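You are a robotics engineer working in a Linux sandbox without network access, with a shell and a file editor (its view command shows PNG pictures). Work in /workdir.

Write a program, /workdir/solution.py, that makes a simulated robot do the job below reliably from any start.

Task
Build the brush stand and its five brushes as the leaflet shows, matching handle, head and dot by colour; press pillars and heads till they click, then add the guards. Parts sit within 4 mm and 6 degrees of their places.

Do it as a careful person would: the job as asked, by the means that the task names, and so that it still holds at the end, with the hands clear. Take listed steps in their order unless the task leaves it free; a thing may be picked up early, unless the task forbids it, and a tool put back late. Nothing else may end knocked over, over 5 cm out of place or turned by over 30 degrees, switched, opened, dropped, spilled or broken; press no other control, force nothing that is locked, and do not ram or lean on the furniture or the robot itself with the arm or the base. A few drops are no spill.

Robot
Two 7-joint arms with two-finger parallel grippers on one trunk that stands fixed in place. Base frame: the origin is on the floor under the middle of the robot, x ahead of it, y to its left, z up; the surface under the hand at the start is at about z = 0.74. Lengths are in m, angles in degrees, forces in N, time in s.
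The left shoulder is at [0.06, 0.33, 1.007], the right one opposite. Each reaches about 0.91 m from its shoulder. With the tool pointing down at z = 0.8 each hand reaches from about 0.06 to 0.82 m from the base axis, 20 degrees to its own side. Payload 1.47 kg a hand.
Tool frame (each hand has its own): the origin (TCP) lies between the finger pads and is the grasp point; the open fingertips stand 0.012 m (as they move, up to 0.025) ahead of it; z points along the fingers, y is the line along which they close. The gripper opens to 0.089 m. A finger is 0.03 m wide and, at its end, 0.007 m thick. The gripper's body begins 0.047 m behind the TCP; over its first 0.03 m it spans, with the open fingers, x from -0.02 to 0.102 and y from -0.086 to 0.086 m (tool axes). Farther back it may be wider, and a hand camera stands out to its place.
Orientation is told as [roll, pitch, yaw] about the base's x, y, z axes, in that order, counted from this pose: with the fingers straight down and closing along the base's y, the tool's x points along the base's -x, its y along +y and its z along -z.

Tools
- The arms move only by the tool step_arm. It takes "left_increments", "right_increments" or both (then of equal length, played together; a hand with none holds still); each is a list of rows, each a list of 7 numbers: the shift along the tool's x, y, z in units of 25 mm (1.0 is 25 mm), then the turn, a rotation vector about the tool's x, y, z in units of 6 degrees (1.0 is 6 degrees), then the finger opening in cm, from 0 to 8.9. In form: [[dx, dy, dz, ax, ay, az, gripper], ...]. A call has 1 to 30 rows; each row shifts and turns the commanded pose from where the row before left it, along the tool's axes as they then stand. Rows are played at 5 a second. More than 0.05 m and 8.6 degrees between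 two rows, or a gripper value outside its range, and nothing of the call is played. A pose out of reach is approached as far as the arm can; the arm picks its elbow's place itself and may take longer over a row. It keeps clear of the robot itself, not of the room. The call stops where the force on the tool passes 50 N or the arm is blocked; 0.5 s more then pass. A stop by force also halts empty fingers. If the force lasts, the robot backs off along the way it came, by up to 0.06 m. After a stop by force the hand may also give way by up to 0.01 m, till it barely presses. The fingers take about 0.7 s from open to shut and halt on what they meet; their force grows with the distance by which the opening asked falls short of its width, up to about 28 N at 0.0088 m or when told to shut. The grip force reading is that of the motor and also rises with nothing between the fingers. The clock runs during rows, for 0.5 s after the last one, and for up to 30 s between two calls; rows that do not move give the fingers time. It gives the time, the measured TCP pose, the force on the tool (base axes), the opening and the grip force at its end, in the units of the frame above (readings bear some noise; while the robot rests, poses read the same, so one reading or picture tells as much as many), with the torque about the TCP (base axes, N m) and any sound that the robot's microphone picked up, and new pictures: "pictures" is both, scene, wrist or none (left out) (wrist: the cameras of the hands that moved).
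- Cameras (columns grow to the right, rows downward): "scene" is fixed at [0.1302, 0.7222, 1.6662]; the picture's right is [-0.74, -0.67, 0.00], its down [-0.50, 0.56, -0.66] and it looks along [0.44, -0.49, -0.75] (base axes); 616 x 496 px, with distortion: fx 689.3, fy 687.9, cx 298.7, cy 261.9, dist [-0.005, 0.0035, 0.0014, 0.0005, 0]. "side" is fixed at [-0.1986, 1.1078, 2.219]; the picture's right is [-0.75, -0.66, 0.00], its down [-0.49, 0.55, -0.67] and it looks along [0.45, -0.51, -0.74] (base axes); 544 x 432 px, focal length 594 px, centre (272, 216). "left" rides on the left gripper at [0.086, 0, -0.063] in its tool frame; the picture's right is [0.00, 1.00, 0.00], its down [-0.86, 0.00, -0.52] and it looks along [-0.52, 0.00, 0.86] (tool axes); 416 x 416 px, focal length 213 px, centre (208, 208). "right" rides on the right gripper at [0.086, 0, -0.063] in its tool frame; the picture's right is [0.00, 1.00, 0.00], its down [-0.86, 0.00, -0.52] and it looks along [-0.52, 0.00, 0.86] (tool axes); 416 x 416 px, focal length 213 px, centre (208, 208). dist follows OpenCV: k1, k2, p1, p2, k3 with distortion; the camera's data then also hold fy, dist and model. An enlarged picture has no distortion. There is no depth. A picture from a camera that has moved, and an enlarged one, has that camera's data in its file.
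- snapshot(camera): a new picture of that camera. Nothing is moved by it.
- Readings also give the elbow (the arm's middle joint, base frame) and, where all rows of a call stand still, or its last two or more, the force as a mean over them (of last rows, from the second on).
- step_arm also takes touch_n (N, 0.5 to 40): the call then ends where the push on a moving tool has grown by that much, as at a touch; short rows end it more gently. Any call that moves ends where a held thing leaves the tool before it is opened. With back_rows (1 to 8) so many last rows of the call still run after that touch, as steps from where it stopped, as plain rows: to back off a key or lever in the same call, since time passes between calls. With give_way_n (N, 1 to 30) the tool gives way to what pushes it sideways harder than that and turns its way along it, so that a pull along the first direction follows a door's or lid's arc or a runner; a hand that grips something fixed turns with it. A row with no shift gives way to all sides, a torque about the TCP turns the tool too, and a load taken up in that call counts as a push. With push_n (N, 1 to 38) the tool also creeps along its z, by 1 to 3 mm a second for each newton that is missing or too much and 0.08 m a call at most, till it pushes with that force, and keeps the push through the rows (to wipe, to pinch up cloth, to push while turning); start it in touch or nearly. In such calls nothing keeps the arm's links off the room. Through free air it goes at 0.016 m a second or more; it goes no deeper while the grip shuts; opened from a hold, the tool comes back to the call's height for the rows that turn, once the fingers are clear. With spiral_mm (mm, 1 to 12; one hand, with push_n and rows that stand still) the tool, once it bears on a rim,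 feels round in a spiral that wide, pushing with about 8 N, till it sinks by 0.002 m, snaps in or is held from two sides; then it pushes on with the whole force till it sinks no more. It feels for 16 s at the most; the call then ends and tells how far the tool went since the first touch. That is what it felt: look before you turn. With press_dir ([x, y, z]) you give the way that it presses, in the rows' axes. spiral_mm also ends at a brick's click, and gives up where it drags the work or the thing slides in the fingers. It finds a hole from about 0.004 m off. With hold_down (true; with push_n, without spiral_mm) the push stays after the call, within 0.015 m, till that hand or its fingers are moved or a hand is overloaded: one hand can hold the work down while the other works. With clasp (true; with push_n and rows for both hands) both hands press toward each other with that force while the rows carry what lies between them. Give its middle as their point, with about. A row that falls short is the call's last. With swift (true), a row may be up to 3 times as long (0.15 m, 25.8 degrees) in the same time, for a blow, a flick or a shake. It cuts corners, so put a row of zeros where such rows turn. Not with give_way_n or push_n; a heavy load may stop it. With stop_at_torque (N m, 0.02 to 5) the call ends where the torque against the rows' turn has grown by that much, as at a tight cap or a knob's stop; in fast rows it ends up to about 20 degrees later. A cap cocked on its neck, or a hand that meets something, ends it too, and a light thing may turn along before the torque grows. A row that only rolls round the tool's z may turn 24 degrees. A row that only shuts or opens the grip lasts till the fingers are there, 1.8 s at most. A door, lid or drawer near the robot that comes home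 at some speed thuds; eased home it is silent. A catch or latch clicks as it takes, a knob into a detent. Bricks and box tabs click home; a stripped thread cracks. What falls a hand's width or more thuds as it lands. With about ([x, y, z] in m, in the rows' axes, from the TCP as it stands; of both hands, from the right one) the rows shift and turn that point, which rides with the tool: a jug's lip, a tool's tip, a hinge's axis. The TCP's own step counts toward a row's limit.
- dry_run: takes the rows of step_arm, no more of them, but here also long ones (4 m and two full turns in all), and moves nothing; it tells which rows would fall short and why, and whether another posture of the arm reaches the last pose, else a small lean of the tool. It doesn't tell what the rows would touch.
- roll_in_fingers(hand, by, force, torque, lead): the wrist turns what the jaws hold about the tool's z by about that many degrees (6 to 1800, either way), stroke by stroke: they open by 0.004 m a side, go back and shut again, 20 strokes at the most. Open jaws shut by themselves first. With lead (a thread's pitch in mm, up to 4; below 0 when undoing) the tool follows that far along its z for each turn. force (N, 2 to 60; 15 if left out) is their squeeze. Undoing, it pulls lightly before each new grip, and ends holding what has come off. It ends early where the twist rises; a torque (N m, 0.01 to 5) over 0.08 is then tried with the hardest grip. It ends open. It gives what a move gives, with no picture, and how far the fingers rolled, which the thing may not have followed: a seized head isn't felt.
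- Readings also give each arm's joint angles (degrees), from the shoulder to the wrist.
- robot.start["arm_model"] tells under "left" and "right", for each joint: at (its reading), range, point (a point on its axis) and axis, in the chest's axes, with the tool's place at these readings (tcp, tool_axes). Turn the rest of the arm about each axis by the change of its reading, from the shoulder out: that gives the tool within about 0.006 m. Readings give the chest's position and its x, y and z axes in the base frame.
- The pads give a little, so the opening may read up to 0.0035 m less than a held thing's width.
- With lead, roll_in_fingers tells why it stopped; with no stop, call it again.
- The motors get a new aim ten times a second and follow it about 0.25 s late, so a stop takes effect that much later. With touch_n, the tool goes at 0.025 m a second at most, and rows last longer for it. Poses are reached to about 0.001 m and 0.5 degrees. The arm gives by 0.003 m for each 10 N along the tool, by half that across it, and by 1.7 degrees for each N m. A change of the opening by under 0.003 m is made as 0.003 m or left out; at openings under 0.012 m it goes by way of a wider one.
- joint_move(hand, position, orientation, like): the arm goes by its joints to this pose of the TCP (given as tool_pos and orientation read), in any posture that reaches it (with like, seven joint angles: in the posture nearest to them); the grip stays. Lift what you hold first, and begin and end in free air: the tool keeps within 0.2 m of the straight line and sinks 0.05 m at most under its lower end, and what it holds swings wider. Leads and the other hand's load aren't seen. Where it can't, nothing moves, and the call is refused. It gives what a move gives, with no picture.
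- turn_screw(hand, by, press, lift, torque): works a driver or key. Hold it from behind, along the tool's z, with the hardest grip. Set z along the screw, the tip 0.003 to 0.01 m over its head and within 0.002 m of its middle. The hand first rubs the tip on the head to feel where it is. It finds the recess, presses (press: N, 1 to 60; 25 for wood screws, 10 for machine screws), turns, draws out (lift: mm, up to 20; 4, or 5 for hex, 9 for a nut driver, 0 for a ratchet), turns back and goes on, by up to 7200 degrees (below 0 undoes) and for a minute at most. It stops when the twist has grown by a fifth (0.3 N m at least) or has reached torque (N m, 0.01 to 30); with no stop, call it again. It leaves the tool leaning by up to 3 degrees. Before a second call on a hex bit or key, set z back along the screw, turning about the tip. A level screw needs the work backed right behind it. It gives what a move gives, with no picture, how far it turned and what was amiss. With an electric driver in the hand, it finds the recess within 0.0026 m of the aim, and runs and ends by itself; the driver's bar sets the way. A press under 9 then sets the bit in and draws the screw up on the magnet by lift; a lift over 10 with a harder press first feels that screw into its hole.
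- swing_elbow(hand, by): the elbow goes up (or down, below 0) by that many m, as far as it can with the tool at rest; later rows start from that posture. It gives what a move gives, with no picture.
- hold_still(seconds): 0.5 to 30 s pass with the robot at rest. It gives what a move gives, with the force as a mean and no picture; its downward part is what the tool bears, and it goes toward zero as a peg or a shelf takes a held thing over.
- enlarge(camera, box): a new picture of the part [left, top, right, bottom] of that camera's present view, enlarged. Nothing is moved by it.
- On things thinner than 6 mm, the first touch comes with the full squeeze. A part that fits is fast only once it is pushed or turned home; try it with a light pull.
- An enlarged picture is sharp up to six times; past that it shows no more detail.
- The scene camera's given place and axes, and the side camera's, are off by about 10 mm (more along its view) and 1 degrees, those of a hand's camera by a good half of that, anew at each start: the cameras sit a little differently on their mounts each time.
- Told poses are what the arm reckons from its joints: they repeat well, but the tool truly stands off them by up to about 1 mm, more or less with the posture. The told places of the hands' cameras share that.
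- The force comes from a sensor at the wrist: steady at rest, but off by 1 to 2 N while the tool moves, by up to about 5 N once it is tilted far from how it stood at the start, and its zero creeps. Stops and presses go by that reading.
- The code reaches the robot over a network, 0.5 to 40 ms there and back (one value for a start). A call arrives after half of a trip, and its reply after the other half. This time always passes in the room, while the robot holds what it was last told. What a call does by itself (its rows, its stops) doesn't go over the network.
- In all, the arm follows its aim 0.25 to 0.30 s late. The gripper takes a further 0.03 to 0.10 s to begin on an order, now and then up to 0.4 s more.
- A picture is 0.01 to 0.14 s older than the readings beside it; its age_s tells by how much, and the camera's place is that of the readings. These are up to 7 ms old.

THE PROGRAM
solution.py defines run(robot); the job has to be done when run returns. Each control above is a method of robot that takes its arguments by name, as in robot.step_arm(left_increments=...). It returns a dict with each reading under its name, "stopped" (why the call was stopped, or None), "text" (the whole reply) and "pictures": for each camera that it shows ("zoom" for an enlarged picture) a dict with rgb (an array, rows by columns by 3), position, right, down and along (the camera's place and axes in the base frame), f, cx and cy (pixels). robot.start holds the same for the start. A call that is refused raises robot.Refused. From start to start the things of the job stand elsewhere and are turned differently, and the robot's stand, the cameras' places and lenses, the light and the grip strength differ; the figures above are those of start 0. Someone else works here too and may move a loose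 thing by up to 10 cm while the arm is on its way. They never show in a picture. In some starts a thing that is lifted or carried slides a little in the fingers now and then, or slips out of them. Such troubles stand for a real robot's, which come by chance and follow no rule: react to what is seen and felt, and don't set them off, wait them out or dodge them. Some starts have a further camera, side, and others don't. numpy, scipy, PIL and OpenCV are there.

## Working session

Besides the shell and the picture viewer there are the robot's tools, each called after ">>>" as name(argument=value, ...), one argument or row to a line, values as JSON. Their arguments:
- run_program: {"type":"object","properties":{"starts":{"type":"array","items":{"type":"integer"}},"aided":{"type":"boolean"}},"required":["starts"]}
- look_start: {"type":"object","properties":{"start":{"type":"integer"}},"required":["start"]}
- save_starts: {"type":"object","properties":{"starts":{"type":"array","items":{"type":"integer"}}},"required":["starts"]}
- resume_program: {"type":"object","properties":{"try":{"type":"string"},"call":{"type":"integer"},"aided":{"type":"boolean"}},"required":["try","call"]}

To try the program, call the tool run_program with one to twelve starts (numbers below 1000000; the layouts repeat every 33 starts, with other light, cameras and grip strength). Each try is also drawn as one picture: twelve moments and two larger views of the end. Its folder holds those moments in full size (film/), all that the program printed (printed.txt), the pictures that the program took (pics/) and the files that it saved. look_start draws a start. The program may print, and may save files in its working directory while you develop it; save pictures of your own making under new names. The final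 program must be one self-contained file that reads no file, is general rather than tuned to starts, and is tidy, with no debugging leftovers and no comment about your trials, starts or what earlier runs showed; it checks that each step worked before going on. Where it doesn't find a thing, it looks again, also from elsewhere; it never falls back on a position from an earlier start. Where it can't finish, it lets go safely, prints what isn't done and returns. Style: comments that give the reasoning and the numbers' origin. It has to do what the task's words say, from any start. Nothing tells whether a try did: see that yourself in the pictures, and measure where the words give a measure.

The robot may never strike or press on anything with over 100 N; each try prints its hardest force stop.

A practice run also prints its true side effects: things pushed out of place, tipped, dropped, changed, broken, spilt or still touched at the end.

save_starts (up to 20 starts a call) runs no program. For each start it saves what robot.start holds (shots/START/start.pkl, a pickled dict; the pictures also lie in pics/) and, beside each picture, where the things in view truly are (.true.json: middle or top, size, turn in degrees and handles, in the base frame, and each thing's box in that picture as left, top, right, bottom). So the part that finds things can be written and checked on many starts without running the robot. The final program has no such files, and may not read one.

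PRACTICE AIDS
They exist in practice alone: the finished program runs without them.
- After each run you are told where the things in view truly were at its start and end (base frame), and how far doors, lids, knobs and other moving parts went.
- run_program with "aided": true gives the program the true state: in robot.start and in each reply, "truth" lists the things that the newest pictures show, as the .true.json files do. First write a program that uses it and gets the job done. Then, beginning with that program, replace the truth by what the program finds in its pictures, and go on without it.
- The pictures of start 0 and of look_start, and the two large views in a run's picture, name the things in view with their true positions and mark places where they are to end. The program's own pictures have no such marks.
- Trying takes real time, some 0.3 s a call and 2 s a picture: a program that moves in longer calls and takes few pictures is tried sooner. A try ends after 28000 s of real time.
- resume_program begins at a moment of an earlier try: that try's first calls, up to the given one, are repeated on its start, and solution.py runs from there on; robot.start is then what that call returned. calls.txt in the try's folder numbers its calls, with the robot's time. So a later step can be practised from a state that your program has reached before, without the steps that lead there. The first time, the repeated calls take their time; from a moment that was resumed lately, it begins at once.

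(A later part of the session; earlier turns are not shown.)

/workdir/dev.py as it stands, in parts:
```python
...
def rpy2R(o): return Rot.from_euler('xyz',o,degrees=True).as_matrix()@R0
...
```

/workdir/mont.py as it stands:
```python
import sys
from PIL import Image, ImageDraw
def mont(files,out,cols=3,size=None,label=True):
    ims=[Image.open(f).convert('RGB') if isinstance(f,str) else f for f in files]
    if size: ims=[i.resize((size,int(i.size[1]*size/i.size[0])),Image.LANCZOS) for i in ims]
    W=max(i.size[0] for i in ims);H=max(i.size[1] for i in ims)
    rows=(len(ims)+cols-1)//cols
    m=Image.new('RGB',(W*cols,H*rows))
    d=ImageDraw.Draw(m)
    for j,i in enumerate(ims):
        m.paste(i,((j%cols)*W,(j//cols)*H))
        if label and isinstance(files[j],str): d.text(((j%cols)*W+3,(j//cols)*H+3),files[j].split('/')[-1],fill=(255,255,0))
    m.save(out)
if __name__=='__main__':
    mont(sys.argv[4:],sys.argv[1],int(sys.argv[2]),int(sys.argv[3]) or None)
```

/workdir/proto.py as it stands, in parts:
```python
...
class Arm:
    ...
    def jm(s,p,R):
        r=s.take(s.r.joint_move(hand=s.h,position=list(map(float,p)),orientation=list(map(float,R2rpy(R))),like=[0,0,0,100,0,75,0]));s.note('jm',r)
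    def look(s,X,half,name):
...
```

View /workdir/tmp/a.png

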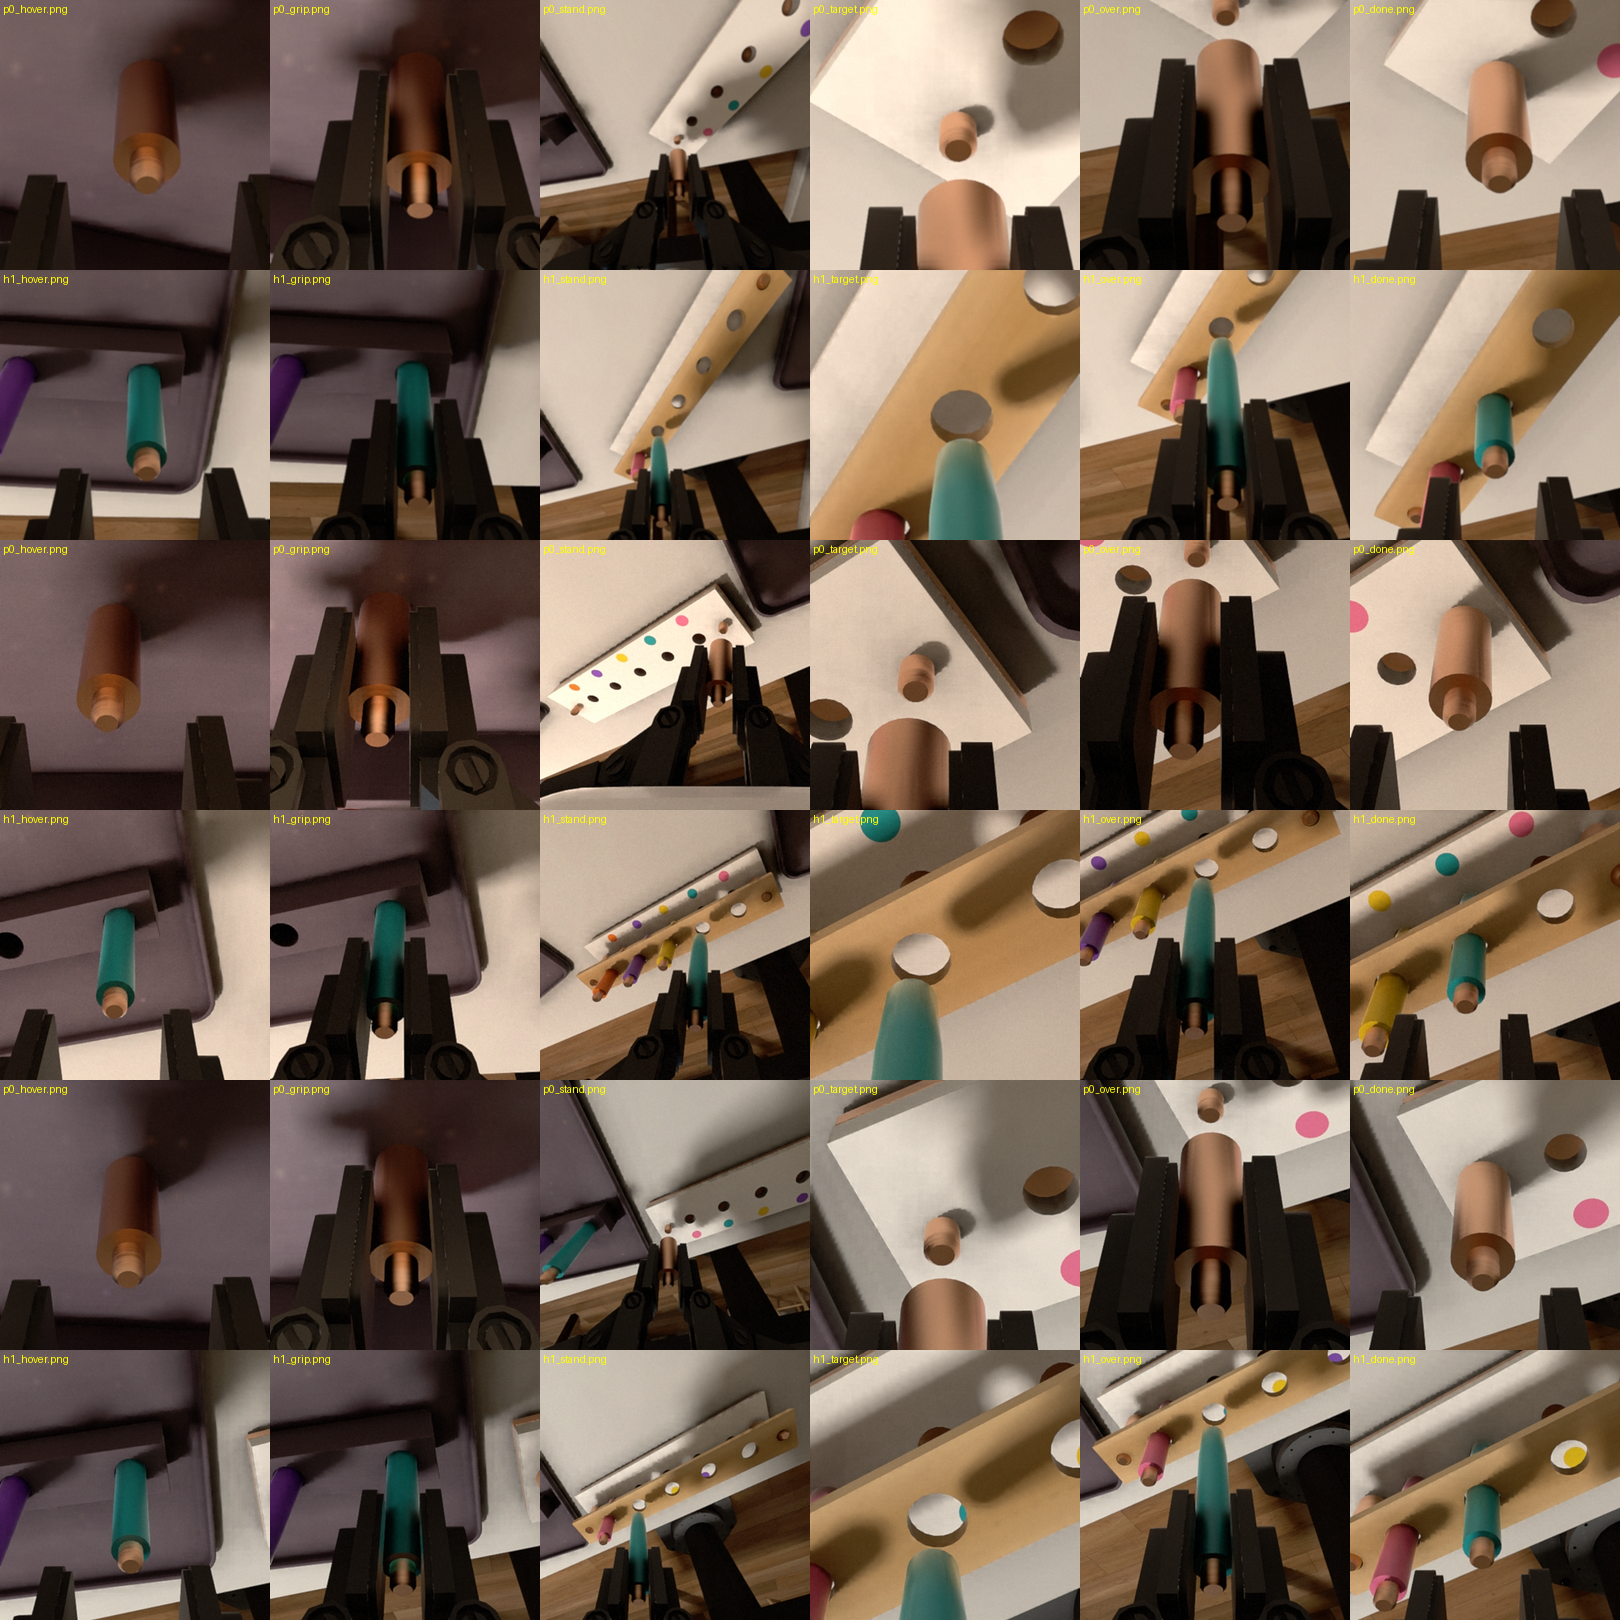

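```bash
cd /workdir; python mont.py tmp/a.png 6 270 $(for i in 0 1 2 3 4; do s=$(echo 3 12 27 15 1 | cut -d' ' -f$((i+1))); for n in e${i}_hover e${i}_grip e${i}_stand e${i}_target e${i}_over e${i}_done; do echo runs/013_start$s/$n.png; done; done) $(for n in g1_hover g1_grip g1_stand g1_target g1_over g1_done; do echo runs/013_start12/$n.png; done) $(for n in pl_hover pl_grip pl_stand pl_over pl_above pl_done; do echo runs/013_start15/$n.png; done)
```

```text
(no output)
```

View /workdir/tmp/a.png

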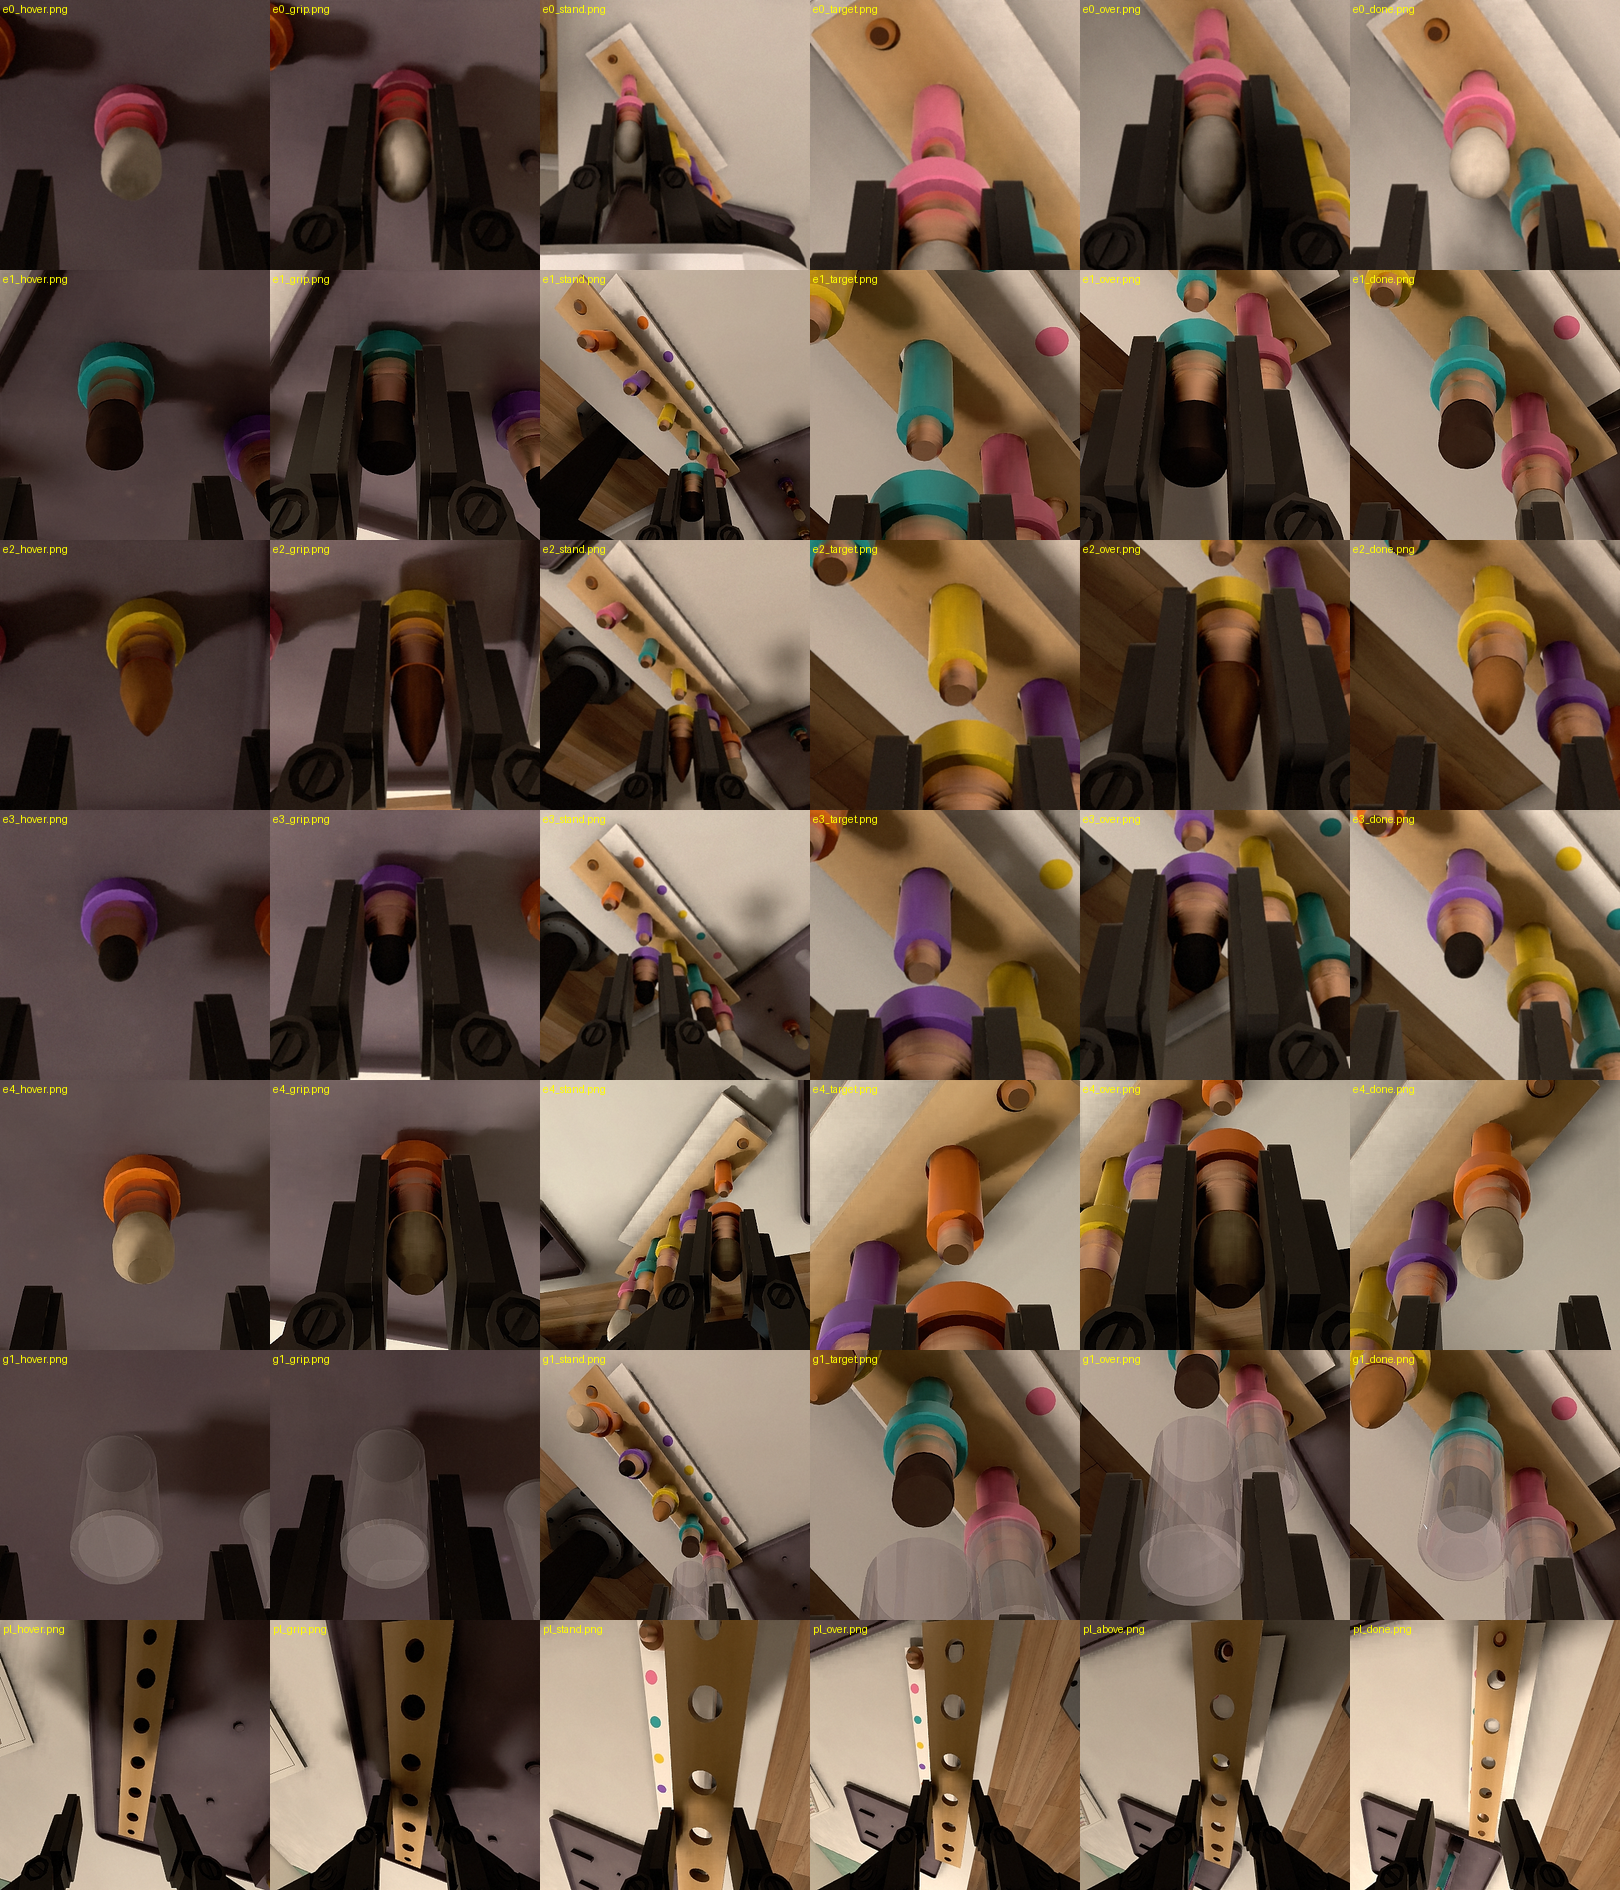

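```bash
cd /workdir; cat > vis.py <<'E'
import itertools
import cv2
import numpy as np
from scipy.optimize import least_squares, linear_sum_assignment
from scipy.spatial.transform import Rotation
MM=0.001
UP=np.array([0.,0.,1.])
HUES={'pink':342,'orange':21,'yellow':47,'teal':172,'purple':277}
def unit(a):
    a=np.radians(a); return np.stack([np.cos(a),np.sin(a),np.zeros_like(a)],-1)
def wrap(a,p=360): return (a+p/2)%p-p/2
def turn(axis,deg): return Rotation.from_rotvec(np.multiply.outer(np.radians(deg),axis)).as_matrix()
class Camera:
    def __init__(s): s.error=np.zeros(6)
class View:
    def __init__(s,picture,camera):
        s.picture=picture;s.camera=camera;s.rgb=np.ascontiguousarray(picture['rgb']);s.f=picture['f']
        s.middle=np.array([picture['cx'],picture['cy']])-.5
        s.tensors={}
    def pose(s,error=None):
        e=s.camera.error if error is None else error;p=s.picture
        axes=np.column_stack([p['right'],p['down'],p['along']])
        return np.array(p['position'])+axes@e[:3],axes@Rotation.from_rotvec(e[3:]).as_matrix()
    def project(s,points,error=None):
        eye,axes=s.pose(error);d=(points-eye)@axes
        return s.f*d[...,:2]/np.maximum(d[...,2:],1e-3)+s.middle
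    def on_level(s,pixels,z):
        eye,axes=s.pose();d=(np.asarray(pixels)-s.middle)/s.f
        rays=np.concatenate([d,np.ones_like(d[...,:1])],-1)@axes.T
        return eye+rays*((z-eye[2])/rays[...,2:])
    def scale(s,point):
        eye,axes=s.pose();return s.f/((point-eye)@axes[:,2])
    def inside(s,px): return ((px>2)&(px<np.array(s.rgb.shape[1::-1])-3)).all(-1)
    @staticmethod
    def sample(image,px):
        flat=px.reshape(-1,2).astype(np.float32);n=len(flat)
        flat=np.vstack([flat,np.zeros((-n%1024,2),np.float32)]).reshape(-1,1024,2)
        return cv2.remap(image,flat,None,cv2.INTER_LINEAR).reshape(-1,3)[:n].reshape(*px.shape[:-1],3)
    def tensor(s,blur):
        blur=max(1.,round(blur*2)/2)
        if blur not in s.tensors:
            im=cv2.GaussianBlur(s.rgb.astype(np.float32),(0,0),blur)
            gx,gy=(cv2.Scharr(im,-1,*d)*(2.5*blur/32) for d in((1,0),(0,1)))
            s.tensors[blur]=np.dstack([(gx*gx).mean(-1),(gx*gy).mean(-1),(gy*gy).mean(-1)])
        return s.tensors[blur]
    def edges(s,points,tangents,blur,soft=12):
        px=s.project(points);t=s.project(points+1e-4*tangents)-px
        t/=np.linalg.norm(t,axis=-1,keepdims=True)+1e-9
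        xx,xy,yy=np.moveaxis(s.sample(s.tensor(blur),px),-1,0)
        along=np.maximum(xx*t[...,0]**2+2*xy*t[...,0]*t[...,1]+yy*t[...,1]**2,0)
        across=np.sqrt(np.maximum(xx+yy-along,0));along=np.sqrt(along)
        return (across-along)/(across+along+soft),s.inside(px)
    def colours(s,points):
        if 'hsv' not in s.tensors: s.tensors['hsv']=cv2.GaussianBlur(s.rgb.astype(np.float32),(0,0),1.)
        rgb=s.sample(s.tensors['hsv'],s.project(points))
        return cv2.cvtColor(rgb.reshape(1,-1,3),cv2.COLOR_RGB2HSV).reshape(rgb.shape)
def ring(r,n):
    a=np.arange(n)*360/n+180/n;return r*unit(a),unit(a+90)
def climb(score,start,steps,rounds=4):
    """pattern search"""
    x=np.array(start,float);steps=np.array(steps,float)
    pattern=np.array(list(itertools.product((0,-1,1,-2,2) if len(x)<4 else (0,-1,1),repeat=len(x))))
    for _ in range(rounds):
        for _ in range(4):
            values=score(x+pattern*steps);k=values.argmax();x=x+pattern[k]*steps
            if np.abs(pattern[k]).max()<pattern.max(): break
        steps/=2
    return x,values[k]
class Board:
    def __init__(s,length,width,circles):
        s.length,s.width,s.circles=length,width,circles
        parts=[(np.array([x,y,0])+p,t) for x,y,r in circles for p,t in[ring(r,16)]]
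        for sign in(-1,1):
            x=np.linspace(-.47,.47,24)*length;y=np.linspace(-.4,.4,6)*width
            parts.append((np.c_[x,0*x+sign*width/2,0*x],np.tile([1.,0,0],(24,1))))
            parts.append((np.c_[0*y+sign*length/2,y,0*y],np.tile([0,1.,0],(6,1))))
        s.points,s.tangents=(np.vstack(p) for p in zip(*parts))
    def score(s,view,pos,rot,blur,soft=12):
        rot=np.swapaxes(rot,-1,-2)
        v,seen=view.edges(pos[:,None]+s.points@rot,s.tangents@rot,blur,soft)
        return (v*seen).sum(-1)/np.maximum(seen.sum(-1),.4*len(s.points))
    def refine(s,view,pos,yaw,reach=2*MM):
        x=np.array([*pos[:2],yaw])
        for step,soft in((reach/2,12),(.3*MM,30)):
            blur=.6*step*view.scale(pos)
            f=lambda q:s.score(view,np.c_[q[:,:2],np.full(len(q),pos[2])],turn(UP,q[:,2]),blur,soft)
            x,_=climb(f,x,[step,step,step/MM*.6],3)
        pos=np.array([*x[:2],pos[2]])
        return pos,x[2],s.score(view,pos[None],turn(UP,x[2:]),.3*MM*view.scale(pos))[0]
    def search(s,view,around,radius,yaw=0,spread=180):
        step=1.5*MM;n=int(radius/step);m=n+int(s.length/2/step)+2
        g=np.arange(-m,m+1)*step;grid=around+np.stack(np.meshgrid(g,g,[0],indexing='ij'),-1)[:,:,0]
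        p,t=ring(np.median([c[2] for c in s.circles]),12)
        v,seen=view.edges(grid[:,:,None]+p,t,.6*step*view.scale(around))
        roundness=cv2.dilate(np.float32(np.maximum((v*seen).mean(-1),0)**2),np.ones((2,2)))
        found=[]
        for a in yaw+np.arange(-spread,spread,1.5):
            o=np.rint(np.array(s.circles)[:,:2]@turn(UP,a)[:2,:2].T/step+.5).astype(int)+m-n
            total=sum(roundness[i:i+2*n+1,j:j+2*n+1] for i,j in o)
            i,j=np.unravel_index(total.argmax(),total.shape)
            found.append((total[i,j],a,grid[i+m-n,j+m-n]))
        found.sort(key=lambda f:-f[0])
        return max((s.refine(view,p,a) for _,a,p in found[:6]),key=lambda f:f[2])
SEATS=np.arange(-2,3)*37*MM
BASE=Board(.226,.060,[(x,0,6.1*MM) for x in SEATS]+[(x,-.023,5.5*MM) for x in SEATS])
PLATE=Board(.222,.032,[(x,0,7*MM) for x in SEATS]+[(x,0,4.5*MM) for x in(-.1,.1)])
def sightings(view,pos,yaw):
    out=[]
    for x,y,r in BASE.circles:
        local=np.array([x,y,0]);c=pos+turn(UP,yaw)@local;p,t=ring(r,32)
        def f(q,blur): 
            v,seen=view.edges(c+np.c_[q,0*q[:,0]][:,None]+p,t,blur,30);return (v*seen).mean(-1)
        q,_=climb(lambda q:f(q,.6*MM*view.scale(c)),[0,0],[.8*MM]*2,1)
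        q,v=climb(lambda q:f(q,1),q,[.3*MM]*2,4)
        if v>.35: out.append((view,local,view.project(c+[*q,0])))
    return out
def adjust(seen,pos,yaw):
    views=list({id(s[0]):s[0] for s in seen}.values())
    groups=[(v,np.array([s[1] for s in seen if s[0] is v]),np.array([s[2] for s in seen if s[0] is v])) for v in views]
    def res(x):
        c=np.array([*x[6:8],pos[2]]);R=turn(UP,x[8])
        r=[((v.project(c+l@R.T,x[:6])-px)/v.scale(pos)).ravel()/(.3*MM) for v,l,px in groups]
        return np.concatenate(r+[x[:3]/.005,x[3:6]/.01])
    fit=least_squares(res,np.r_[np.zeros(6),pos[:2],yaw],loss='soft_l1',x_scale=[.001]*3+[.003]*3+[.001]*2+[.3])
    return fit.x[:6],np.array([*fit.x[6:8],pos[2]]),fit.x[8],np.sqrt(np.mean(fit.fun[:-6]**2))*.3*MM
E
cat > t_cal.py <<'E'
from vis import *
import pickle,time,glob
CAL={}
for s in (0,1,3,4,6,11,12,14,15,19,27,31):
    for h in 'RL':
        cam=Camera();ld=lambda n:pickle.load(open(f'runs/013_start{s}/{n}.pkl','rb'))
        d=ld('R_gapz');T=[t for t in d['truth'] if 'base' in t['name']][0];tc=np.array([*T['centre'][:2],.756])
        t0=time.time()
        v=View(d,cam);pos,yaw,sc=BASE.search(v,v.on_level([208,208],.756),.15)
        t1=time.time()
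        msg=f'{s} {h} find {((pos-tc)*1000)[:2].round(1)} {wrap(yaw-T["yaw"]):.1f} {sc:.2f} {t1-t0:.1f}s'
        seen=[];scs=[]
        for k in range(4):
            v=View(ld(f'{h}_c{k}'),cam);p,y,sc=BASE.search(v,pos,.03,yaw,6);seen+=sightings(v,p,y);scs.append(sc)
        cam.error,p,y,rms=adjust(seen,pos,yaw);CAL[s,h]=cam.error
        print(msg,np.round(scs,2),len(seen),'err',(cam.error[:3]*1000).round(1),np.degrees(cam.error[3:]).round(2),'rms %.2f'%(rms*1000),((p-tc)*1000)[:2].round(1),'%.1f'%wrap(y-T['yaw']),'%.1fs'%(time.time()-t1))
pickle.dump(CAL,open('tmp/cal.pkl','wb'))
E
python t_cal.py
```

```text
0 R find [ 9.1 -4.3] 0.2 0.68 0.7s [0.7  0.43 0.45 0.62] 40 err [-4.8  2.5  7. ] [-0.01 -0.48  0.3 ] rms 0.24 [1.9 1.9] -0.3 1.1s
0 L find [ 9.1 -4.3] 0.2 0.68 0.5s [0.38 0.42 0.45 0.58] 36 err [ -4.6 -65.1 -23.1] [-18.21   1.14  -0.02] rms 10.84 [0.2 2. ] 2.4 1.1s
1 R find [-7. -0.] 0.4 0.75 0.6s [0.76 0.7  0.8  0.78] 40 err [-3.2 -2.1 -2.5] [0.62 0.18 0.26] rms 0.17 [0.4 0.8] 0.1 1.0s
1 L find [-7. -0.] 0.4 0.75 0.5s [0.76 0.76 0.66 0.79] 40 err [-1.  -2.8  0.2] [ 0.19 -0.65 -0.23] rms 0.15 [-0.7 -1.7] 0.1 1.0s
3 R find [-4.   3.3] -0.8 0.55 0.5s [0.38 0.27 0.35 0.43] 36 err [50.2 11.3 -7.1] [  0.15 -10.8   -0.12] rms 6.39 [-18.2   0.3] -3.5 1.1s
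3 L find [-4.   3.3] -0.8 0.55 0.4s [0.74 0.71 0.69 0.76] 40 err [-2.8  1.4  2.2] [-0.22 -0.38  0.04] rms 0.19 [0.6 1.1] 0.0 1.0s
4 R find [-4.6 -7.5] -0.4 0.64 0.5s [0.46 0.36 0.25 0.51] 35 err [ 1.7 23.5 18.5] [ 6.41 -0.01  0.17] rms 8.87 [ 6.2 -6.7] -0.2 1.1s
4 L find [-4.6 -7.5] -0.4 0.64 0.4s [0.31 0.27 0.37 0.42] 35 err [  4.4  -8.2 -16.8] [-1.49 -1.15  2.24] rms 16.18 [-3.5 -0.5] -2.0 1.2s
6 R find [-4.2  0.8] 0.2 0.75 0.5s [0.79 0.76 0.78 0.79] 40 err [ 0.2 -2.4 -1.5] [0.31 0.11 0.05] rms 0.20 [0.6 0.1] 0.2 1.0s
6 L find [-4.2  0.8] 0.2 0.75 0.4s [0.47 0.35 0.37 0.53] 38 err [-10.5   5.1  -8.4] [ 0.29  2.86 -0.97] rms 9.15 [-3.4  0.3] 1.9 1.1s
11 R find [ 7.  -0.1] 1.3 0.77 0.5s [0.73 0.8  0.68 0.81] 40 err [-0.9  3.7 -0.1] [-0.69 -0.03  0.28] rms 0.62 [ 0.7 -1.3] 0.8 1.0s
11 L find [ 7.  -0.1] 1.3 0.77 0.4s [0.77 0.68 0.6  0.76] 40 err [ 2.  -0.3 -3. ] [ 0.6   1.46 -1.59] rms 0.88 [-1.9 -0.3] 2.8 1.0s
12 R find [-6.   6.3] -0.1 0.74 0.5s [0.78 0.66 0.67 0.79] 38 err [  8.4 -21.8 -12.5] [-4.55  0.19  1.76] rms 8.37 [-1.9 -7.1] -1.7 1.0s
12 L find [-6.   6.3] -0.1 0.74 0.4s [0.64 0.57 0.5  0.68] 40 err [ 6.3  1.  -4.7] [-0.38  0.1  -0.49] rms 0.22 [ 0.2 -0.6] 0.5 1.1s
14 R find [1.1 2.9] 0.2 0.73 0.5s [0.53 0.66 0.72 0.72] 40 err [ 4.1 -1.4  3.6] [ 0.01 -0.54  0.5 ] rms 0.53 [-0.1 -0.3] -0.5 1.0s
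14 L find [1.1 2.9] 0.2 0.73 0.5s [0.75 0.69 0.75 0.75] 40 err [-2.5  0.8 -1.4] [0.81 0.61 0.04] rms 0.21 [ 1.3 -0.6] 0.3 1.0s
15 R find [1.8 7.2] 1.4 0.73 0.4s [0.77 0.76 0.64 0.77] 40 err [ 4.3 -1.4 -2.3] [-0.38  0.13  0.65] rms 0.18 [0.8 0.8] 0.6 1.0s
15 L find [1.8 7.2] 1.4 0.73 0.5s [0.75 0.65 0.76 0.75] 40 err [-5.4 -2.4 -2.8] [ 1.04  0.34 -0.18] rms 0.22 [ 0.3 -0.1] 0.5 1.0s
19 R find [ 6.4 -8.1] 0.7 0.67 0.4s [0.7  0.42 0.32 0.55] 40 err [-9.   1.8  8. ] [-0.35 -0.06  0.21] rms 0.97 [-0.3  0.6] 0.4 1.1s
19 L find [ 6.4 -8.1] 0.7 0.67 0.5s [0.48 0.4  0.61 0.59] 40 err [-2.  -3.1 -7.7] [ 0.43  0.03 -0.23] rms 0.20 [-1.3 -0.2] 0.7 1.0s
27 R find [ 3.8 -3.6] 0.2 0.75 0.4s [0.76 0.68 0.7  0.74] 40 err [-2.8  0.4  2.4] [-0.47 -0.37  0.04] rms 0.19 [-0.7  1.6] -0.0 1.0s
27 L find [ 3.8 -3.6] 0.2 0.75 0.5s [0.73 0.67 0.73 0.75] 40 err [ 1.9 -2.3 -3.4] [ 0.11 -0.01  0.08] rms 0.17 [-0.4 -0.1] 0.7 1.0s
31 R find [ 0.1 -4.4] -0.1 0.70 0.4s [0.68 0.54 0.43 0.66] 38 err [-1.9 13.1 11.4] [ 3.26  0.16 -0.1 ] rms 10.87 [ 4.1 -1. ] 0.3 1.0s
31 L find [ 0.1 -4.4] -0.1 0.70 0.5s [0.59 0.64 0.61 0.72] 38 err [ 8.9  7.6 -2.6] [-0.26 -2.29  1.1 ] rms 9.67 [-4.3  0.9] -2.4 1.0s
```

```bash
cd /workdir; python - <<'E'
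s=open('vis.py').read()
a=s.index("    def refine(s,view,pos,yaw");b=s.index("SEATS=")
s=s[:a]+'''    def refine(s,view,pos,yaw,reach=2*MM,free=False):
        """free: the place may also slide along the line of sight"""
        ray=pos-view.pose()[0];ray/=abs(ray[2])
        def place(q): return pos+np.c_[q[:,:2],0*q[:,0]]+(q[:,3:]*ray if free else 0)
        x=np.array([0,0,yaw,0][:3+free],float)
        for step,soft in((reach/2,12),(.3*MM,30)):
            blur=.6*step*view.scale(pos)
            f=lambda q:s.score(view,place(q),turn(UP,q[:,2]),blur,soft)
            x,_=climb(f,x,[step,step,step/MM*.6,2*step][:3+free],3)
        pos=place(x[None])[0]
        return pos,x[2],s.score(view,pos[None],turn(UP,x[2:3]),.3*MM*view.scale(pos))[0]
    def search(s,view,around,radius,yaw=0,spread=180,free=False):
        step=1.5*MM;n=int(radius/step);m=n+int(s.length/2/step)+2
        g=np.arange(-m,m+1)*step
        p,t=ring(np.median([c[2] for c in s.circles]),12)
        fits=[]
        for dz in (0,-7*MM,7*MM)[:3 if free else 1]:
            grid=around+np.stack(np.meshgrid(g,g,[dz],indexing='ij'),-1)[:,:,0]
            v,seen=view.edges(grid[:,:,None]+p,t,.6*step*view.scale(around))
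            roundness=cv2.dilate(np.float32(np.maximum((v*seen).mean(-1),0)**2),np.ones((2,2)))
            found=[]
            for a in yaw+np.arange(-spread,spread,1.5):
                o=np.rint(np.array(s.circles)[:,:2]@turn(UP,a)[:2,:2].T/step+.5).astype(int)+m-n
                total=sum(roundness[i:i+2*n+1,j:j+2*n+1] for i,j in o)
                i,j=np.unravel_index(total.argmax(),total.shape)
                found.append((total[i,j],a,grid[i+m-n,j+m-n]))
            found.sort(key=lambda f:-f[0])
            fits+=[s.refine(view,p,a,free=free) for _,a,p in found[:3]]
        return max(fits,key=lambda f:f[2])
'''+s[b:]
open('vis.py','w').write(s)
s=open('t_cal.py').read()
s=s.replace(".756),.15)",".756),.15,free=True)").replace("pos,.03,yaw,6)","pos,.03,yaw,6,free=True)").replace("t1=time.time()","t1=time.time();pos[2]=.756")
s=s.replace("        print(msg","""        R=turn(UP,y);per={}
        for v,l,px in seen: per.setdefault(id(v),[]).append((v.on_level(px,.756)-(p+R@l))[:2]*1000)
        if rms>.0003: print('   per view',[(np.mean(e,0).round(1).tolist(),np.std(e,0).round(1).tolist()) for e in per.values()])
        print(msg""")
open('t_cal.py','w').write(s)
E
python t_cal.py
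```

```text
0 R find [ 8.1 -3.5] 0.2 0.77 1.7s [0.79 0.79 0.8  0.81] 40 err [-4.7  2.4  7. ] [-0.03 -0.46  0.21] rms 0.24 [1.9 1.9] -0.2 3.0s
0 L find [ 8.1 -3.5] 0.2 0.77 1.7s [0.76 0.77 0.76 0.79] 40 err [-1.1 -1.9 -9.7] [-0.53  0.49 -0.64] rms 0.22 [0.3 0.9] 1.5 3.1s
1 R find [-6.5 -0.2] 0.4 0.78 1.7s [0.8  0.8  0.8  0.81] 40 err [-3.2 -2.1 -2.5] [0.63 0.18 0.26] rms 0.18 [0.4 0.8] 0.1 2.8s
1 L find [-6.5 -0.2] 0.4 0.78 1.6s [0.77 0.77 0.76 0.8 ] 40 err [-1.  -2.8  0.3] [ 0.19 -0.65 -0.22] rms 0.15 [-0.7 -1.7] 0.1 2.8s
3 R find [-5.1  4. ] -0.7 0.72 1.8s [0.78 0.77 0.76 0.79] 40 err [ -0.5  -6.3 -14.3] [-0.48  0.58  0.25] rms 0.22 [ 0.6 -0.1] -0.8 3.2s
3 L find [-5.1  4. ] -0.7 0.72 1.8s [0.75 0.77 0.77 0.79] 40 err [-2.8  1.4  2.1] [-0.24 -0.38  0.03] rms 0.19 [0.6 1.1] 0.0 2.6s
4 R find [-4.1 -7.1] -0.4 0.77 1.7s [0.78 0.79 0.79 0.8 ] 40 err [-3.2 -3.7  9. ] [ 0.37 -0.67 -0.15] rms 0.21 [-0.3  0. ] -0.3 3.2s
4 L find [-4.1 -7.1] -0.4 0.77 1.8s [0.68 0.7  0.72 0.75] 40 err [ -0.3  -2.  -12.4] [ 0.31 -0.08  0.2 ] rms 0.18 [ 0.  -0.2] 0.1 3.2s
6 R find [-4.3  0.7] 0.1 0.76 1.8s [0.79 0.79 0.78 0.81] 40 err [ 0.3 -2.4 -1.6] [0.31 0.1  0.07] rms 0.20 [0.6 0. ] 0.2 2.7s
6 L find [-4.3  0.7] 0.1 0.76 1.6s [0.78 0.77 0.76 0.8 ] 40 err [ 0.3  3.1 -8.5] [ 0.51  0.32 -0.13] rms 0.22 [ 0.  -0.4] 0.5 3.0s
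   per view [([0.8, 0.6], [0.2, 0.1]), ([-0.1, -1.2], [0.2, 0.3]), ([-0.2, 0.6], [0.2, 0.3]), ([0.0, -0.0], [0.1, 0.2])]
11 R find [ 7.4 -0.1] 1.3 0.77 1.7s [0.78 0.8  0.79 0.81] 40 err [-0.9  3.7 -0.1] [-0.68 -0.01  0.26] rms 0.62 [ 0.7 -1.3] 0.8 2.8s
   per view [([-0.6, -0.0], [0.3, 0.3]), ([1.2, 2.0], [0.1, 0.3]), ([-0.2, -0.5], [0.1, 0.3]), ([-0.0, 0.1], [0.2, 0.2])]
11 L find [ 7.4 -0.1] 1.3 0.77 1.8s [0.78 0.79 0.79 0.8 ] 40 err [ 1.9 -0.3 -3. ] [ 0.6   1.54 -1.81] rms 0.88 [-1.9 -0.3] 3.0 2.7s
12 R find [-5.8  6.2] -0.0 0.77 1.5s [0.79 0.8  0.79 0.81] 40 err [ 2.2 -7.7 -5.2] [-0.88  0.95 -0.09] rms 0.22 [-0.3 -0.3] 0.2 2.0s
12 L find [-5.8  6.2] -0.0 0.77 1.2s [0.75 0.77 0.76 0.8 ] 40 err [ 6.2  1.1 -4.7] [-0.38  0.11 -0.47] rms 0.22 [ 0.2 -0.6] 0.5 2.1s
   per view [([0.2, 0.3], [0.2, 0.2]), ([0.6, -1.1], [0.2, 0.2]), ([-0.3, 0.3], [0.2, 0.2]), ([-0.0, -0.0], [0.1, 0.2])]
14 R find [0.3 3. ] 0.3 0.77 1.3s [0.79 0.8  0.79 0.8 ] 40 err [ 4.1 -1.4  3.6] [ 0.   -0.53  0.48] rms 0.54 [-0.1 -0.3] -0.5 2.0s
14 L find [0.3 3. ] 0.3 0.77 1.3s [0.75 0.77 0.77 0.79] 40 err [-2.5  0.9 -1.3] [0.82 0.61 0.01] rms 0.21 [ 1.4 -0.6] 0.3 2.1s
15 R find [2.1 7.4] 1.3 0.75 1.3s [0.77 0.79 0.78 0.79] 40 err [ 4.3 -1.4 -2.3] [-0.39  0.15  0.6 ] rms 0.18 [0.8 0.7] 0.7 2.1s
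15 L find [2.1 7.4] 1.3 0.75 1.3s [0.78 0.79 0.76 0.8 ] 40 err [-5.3 -2.4 -2.8] [ 1.03  0.32 -0.18] rms 0.23 [ 0.3 -0.1] 0.5 2.6s
   per view [([0.2, 0.2], [0.2, 0.3]), ([0.8, -2.3], [0.1, 0.3]), ([-0.2, 0.1], [0.3, 0.2]), ([-0.0, 0.1], [0.1, 0.2])]
19 R find [ 5.4 -8.5] 0.6 0.76 1.7s [0.79 0.79 0.78 0.8 ] 40 err [-9.   1.9  8. ] [-0.35 -0.05  0.18] rms 0.96 [-0.3  0.6] 0.4 2.9s
19 L find [ 5.4 -8.5] 0.6 0.76 1.7s [0.77 0.77 0.77 0.8 ] 40 err [-2.  -3.1 -7.7] [ 0.44  0.05 -0.28] rms 0.19 [-1.3 -0.2] 0.7 3.0s
27 R find [ 3.6 -3.8] 0.1 0.75 1.7s [0.76 0.78 0.79 0.78] 40 err [-2.8  0.4  2.4] [-0.48 -0.36  0.05] rms 0.19 [-0.7  1.6] -0.0 2.8s
27 L find [ 3.6 -3.8] 0.1 0.75 1.7s [0.76 0.77 0.78 0.79] 40 err [ 1.9 -2.4 -3.4] [ 0.1  -0.01  0.08] rms 0.17 [-0.4 -0.1] 0.7 2.9s
31 R find [-0.  -4.6] -0.1 0.75 1.9s [0.78 0.79 0.78 0.79] 40 err [-5.  -0.2  5.9] [ 0.11  0.02 -0.04] rms 0.24 [-0.2  0.7] -0.0 3.0s
31 L find [-0.  -4.6] -0.1 0.75 1.7s [0.78 0.79 0.78 0.8 ] 40 err [-4.9  5.3 -2.9] [0.01 0.87 0.55] rms 0.29 [-1.3 -2.1] -1.0 2.9s
```

```bash
cd /workdir; cat >> vis.py <<'E'
class Turned:
    """steps: (radius, bottom, top) in mm; rims: (radius, height); paint: (radius,height) rings where the colour shows"""
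    def __init__(s,steps,rims,paint,clear=False):
        s.steps,s.rims,s.paint=(np.array(a,float)*MM for a in(steps,rims,paint));s.clear=clear
        s.height=s.steps[:,2].max()
    def shown(s,points,eye):
        """points, eye in the part's frame"""
        d=eye-points;ok=np.ones(d.shape[:-1],bool)
        if s.clear: return ok
        flat=d[...,:2]/d[...,2:];p=points[...,:2]
        nearest=-(p*flat).sum(-1)/((flat**2).sum(-1)+1e-9)
        for r,lo,hi in s.steps:
            rise=np.clip(nearest,np.maximum(lo-points[...,2],0),hi-points[...,2])
            ok&=(hi<=points[...,2]+.1*MM)|(np.linalg.norm(p+flat*rise[...,None],axis=-1)>r-.25*MM)
        return ok
    def outline(s,eye,n=24):
        """eye: (N,1,3) in the part's frame"""
        rings=[ring(r,max(8,int(n*r/(8*MM)))) for r,z in s.rims]
        points=np.vstack([p+z*UP for (p,t),(r,z) in zip(rings,s.rims)]);tangents=np.vstack([t for p,t in rings])
        flanks=np.array([(r,z) for r,lo,hi in s.steps for z in np.arange(lo+MM,hi,48*MM/n)])
        away=np.linalg.norm(eye[...,:2],axis=-1);bearing=np.degrees(np.arctan2(eye[...,1],eye[...,0]))
        half=np.degrees(np.arccos(np.minimum(flanks[:,0]/(away+1e-9),1)))
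        sides=[flanks[:,:1]*unit(bearing+sign*half)+flanks[:,1:]*UP for sign in(-1,1)]
        points=np.concatenate([np.broadcast_to(points,(len(eye),*points.shape)),*sides],1)
        tangents=np.vstack([tangents,np.tile(UP,(2*len(flanks),1))])
        steep=np.ones(points.shape[:2],bool);steep[:,-2*len(flanks):]=away>.1*eye[...,2]
        return points,tangents,s.shown(points,eye)&steep
    def score(s,view,feet,blur,soft=12,rot=np.eye(3),n=24,keep=None):
        eye=(view.pose()[0]-feet[:,None])@rot
        points,tangents,shown=s.outline(eye,n)
        if keep is not None: shown=shown&keep(points)
        v,seen=view.edges(feet[:,None]+points@rot.T,tangents@rot.T,blur,soft)
        return (v*seen*shown).sum(-1)/np.maximum(shown.sum(-1),1)
    def colours(s,view,feet):
        eye=view.pose()[0]-feet[:,None]
        points=np.vstack([ring(r,12)[0]+z*UP for r,z in s.paint])
        return view.colours(feet[:,None]+points),s.shown(np.broadcast_to(points,(len(feet),*points.shape)),eye)
PILLAR=Turned([(8,0,36),(4,36,43)],[(8,0),(8,36),(4,36),(2.5,45)],[(7,18),(6,36),(1.5,45)])
HANDLE=Turned([(6.5,20,80),(4,80,86)],[(6.5,80),(4,80),(2.5,88)],[(6.5,55),(6.5,70),(5.3,80)])
HEAD=Turned([(11,0,9.5),(8,9.5,21),(7,21,34)],[(11,0),(11,9.5),(8,21)],[(11,5),(9.5,9.5)])
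GUARD=Turned([(11,0,41)],[(11,0),(11,41),(9.25,39)],[(6,41)],clear=True)
E
cat > t_util.py <<'E'
from vis import *
import pickle,time,glob
from PIL import Image,ImageDraw
from mont import mont
from dev import rpy2R
CAL=pickle.load(open('tmp/cal.pkl','rb'))
STARTS=(0,1,3,6,11,12,14,15,27,31)
def load(s,n,run='013'):
    d=pickle.load(open(f'runs/{run}_start{s}/{n}.pkl','rb'));c=Camera();c.error=CAL[s,d['hand'][0].upper()]
    v=View(d,c);v.tcp=np.array(d['last'][d['hand']+'_tool_pos']);v.R=rpy2R(d['last'][d['hand']+'_orientation']);v.truth=d['truth'];return v
def nearest(v,name,p):
    c=[t for t in v.truth if name in t['name']]
    return min(c,key=lambda t:np.linalg.norm(np.array(t['centre'][:2])-p[:2])) if c else None
def draw(v,pts,k=2,gain=None):
    a=v.rgb.astype(float);a=np.clip(a*(gain or 230/np.percentile(a,99)),0,255).astype(np.uint8)
    im=Image.fromarray(a).resize((416*k,416*k),Image.BICUBIC);d=ImageDraw.Draw(im)
    for x,y in (v.project(pts)+.5)*k: d.ellipse([x-1.2,y-1.2,x+1.2,y+1.2],fill=(0,255,0))
    return im
def model_pts(sh,v,foot,rot=np.eye(3)):
    p,t,ok=sh.outline((v.pose()[0]-foot[None,None])@rot);return foot+p[0][ok[0]]@rot.T
def fit(sh,v,g,r=.012):
    o=np.arange(-r,r,.001);G=g+np.stack(np.meshgrid(o,o,[0]),-1).reshape(-1,3);k=v.scale(g)*MM
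    g=G[sh.score(v,G,.6*k).argmax()]
    q,sc=climb(lambda q:sh.score(v,g+np.c_[q,0*q[:,0]],.25*k,30),[0,0],[.4*MM]*2,3)
    return g+[*q,0],sh.score(v,(g+[*q,0])[None],.25*k)[0]
E
cat > t_ov.py <<'E'
from t_util import *
ims=[]
for s,n,sh,z in ((27,'p0_done',PILLAR,.756),(27,'h1_hover',HANDLE,.744),(27,'e2_hover',HEAD,.744),(27,'g1_hover',GUARD,.744),(27,'e1_done',HEAD,.828),(27,'e1_target',HANDLE,.748)):
    v=load(s,n);g=np.array([*v.tcp[:2],z]);p,sc=fit(sh,v,g);print(n,p,sc)
    ims.append(draw(v,model_pts(sh,v,p)).crop((140,90,692,742)))
mont(ims,'tmp/a.png',3)
E
python t_ov.py
```

```text
p0_done [0.6187 0.0935 0.756 ] 0.593407677155383
h1_hover [0.6581 0.161  0.744 ] 0.5052437016841737
e2_hover [ 0.6565 -0.4234  0.744 ] 0.4256621518215625
g1_hover [ 0.7514 -0.3815  0.744 ] 0.30491114367913047
e1_done [0.6185 0.0321 0.828 ] 0.48326869613607465
e1_target [0.6185 0.0321 0.748 ] 0.38792448509220706
```

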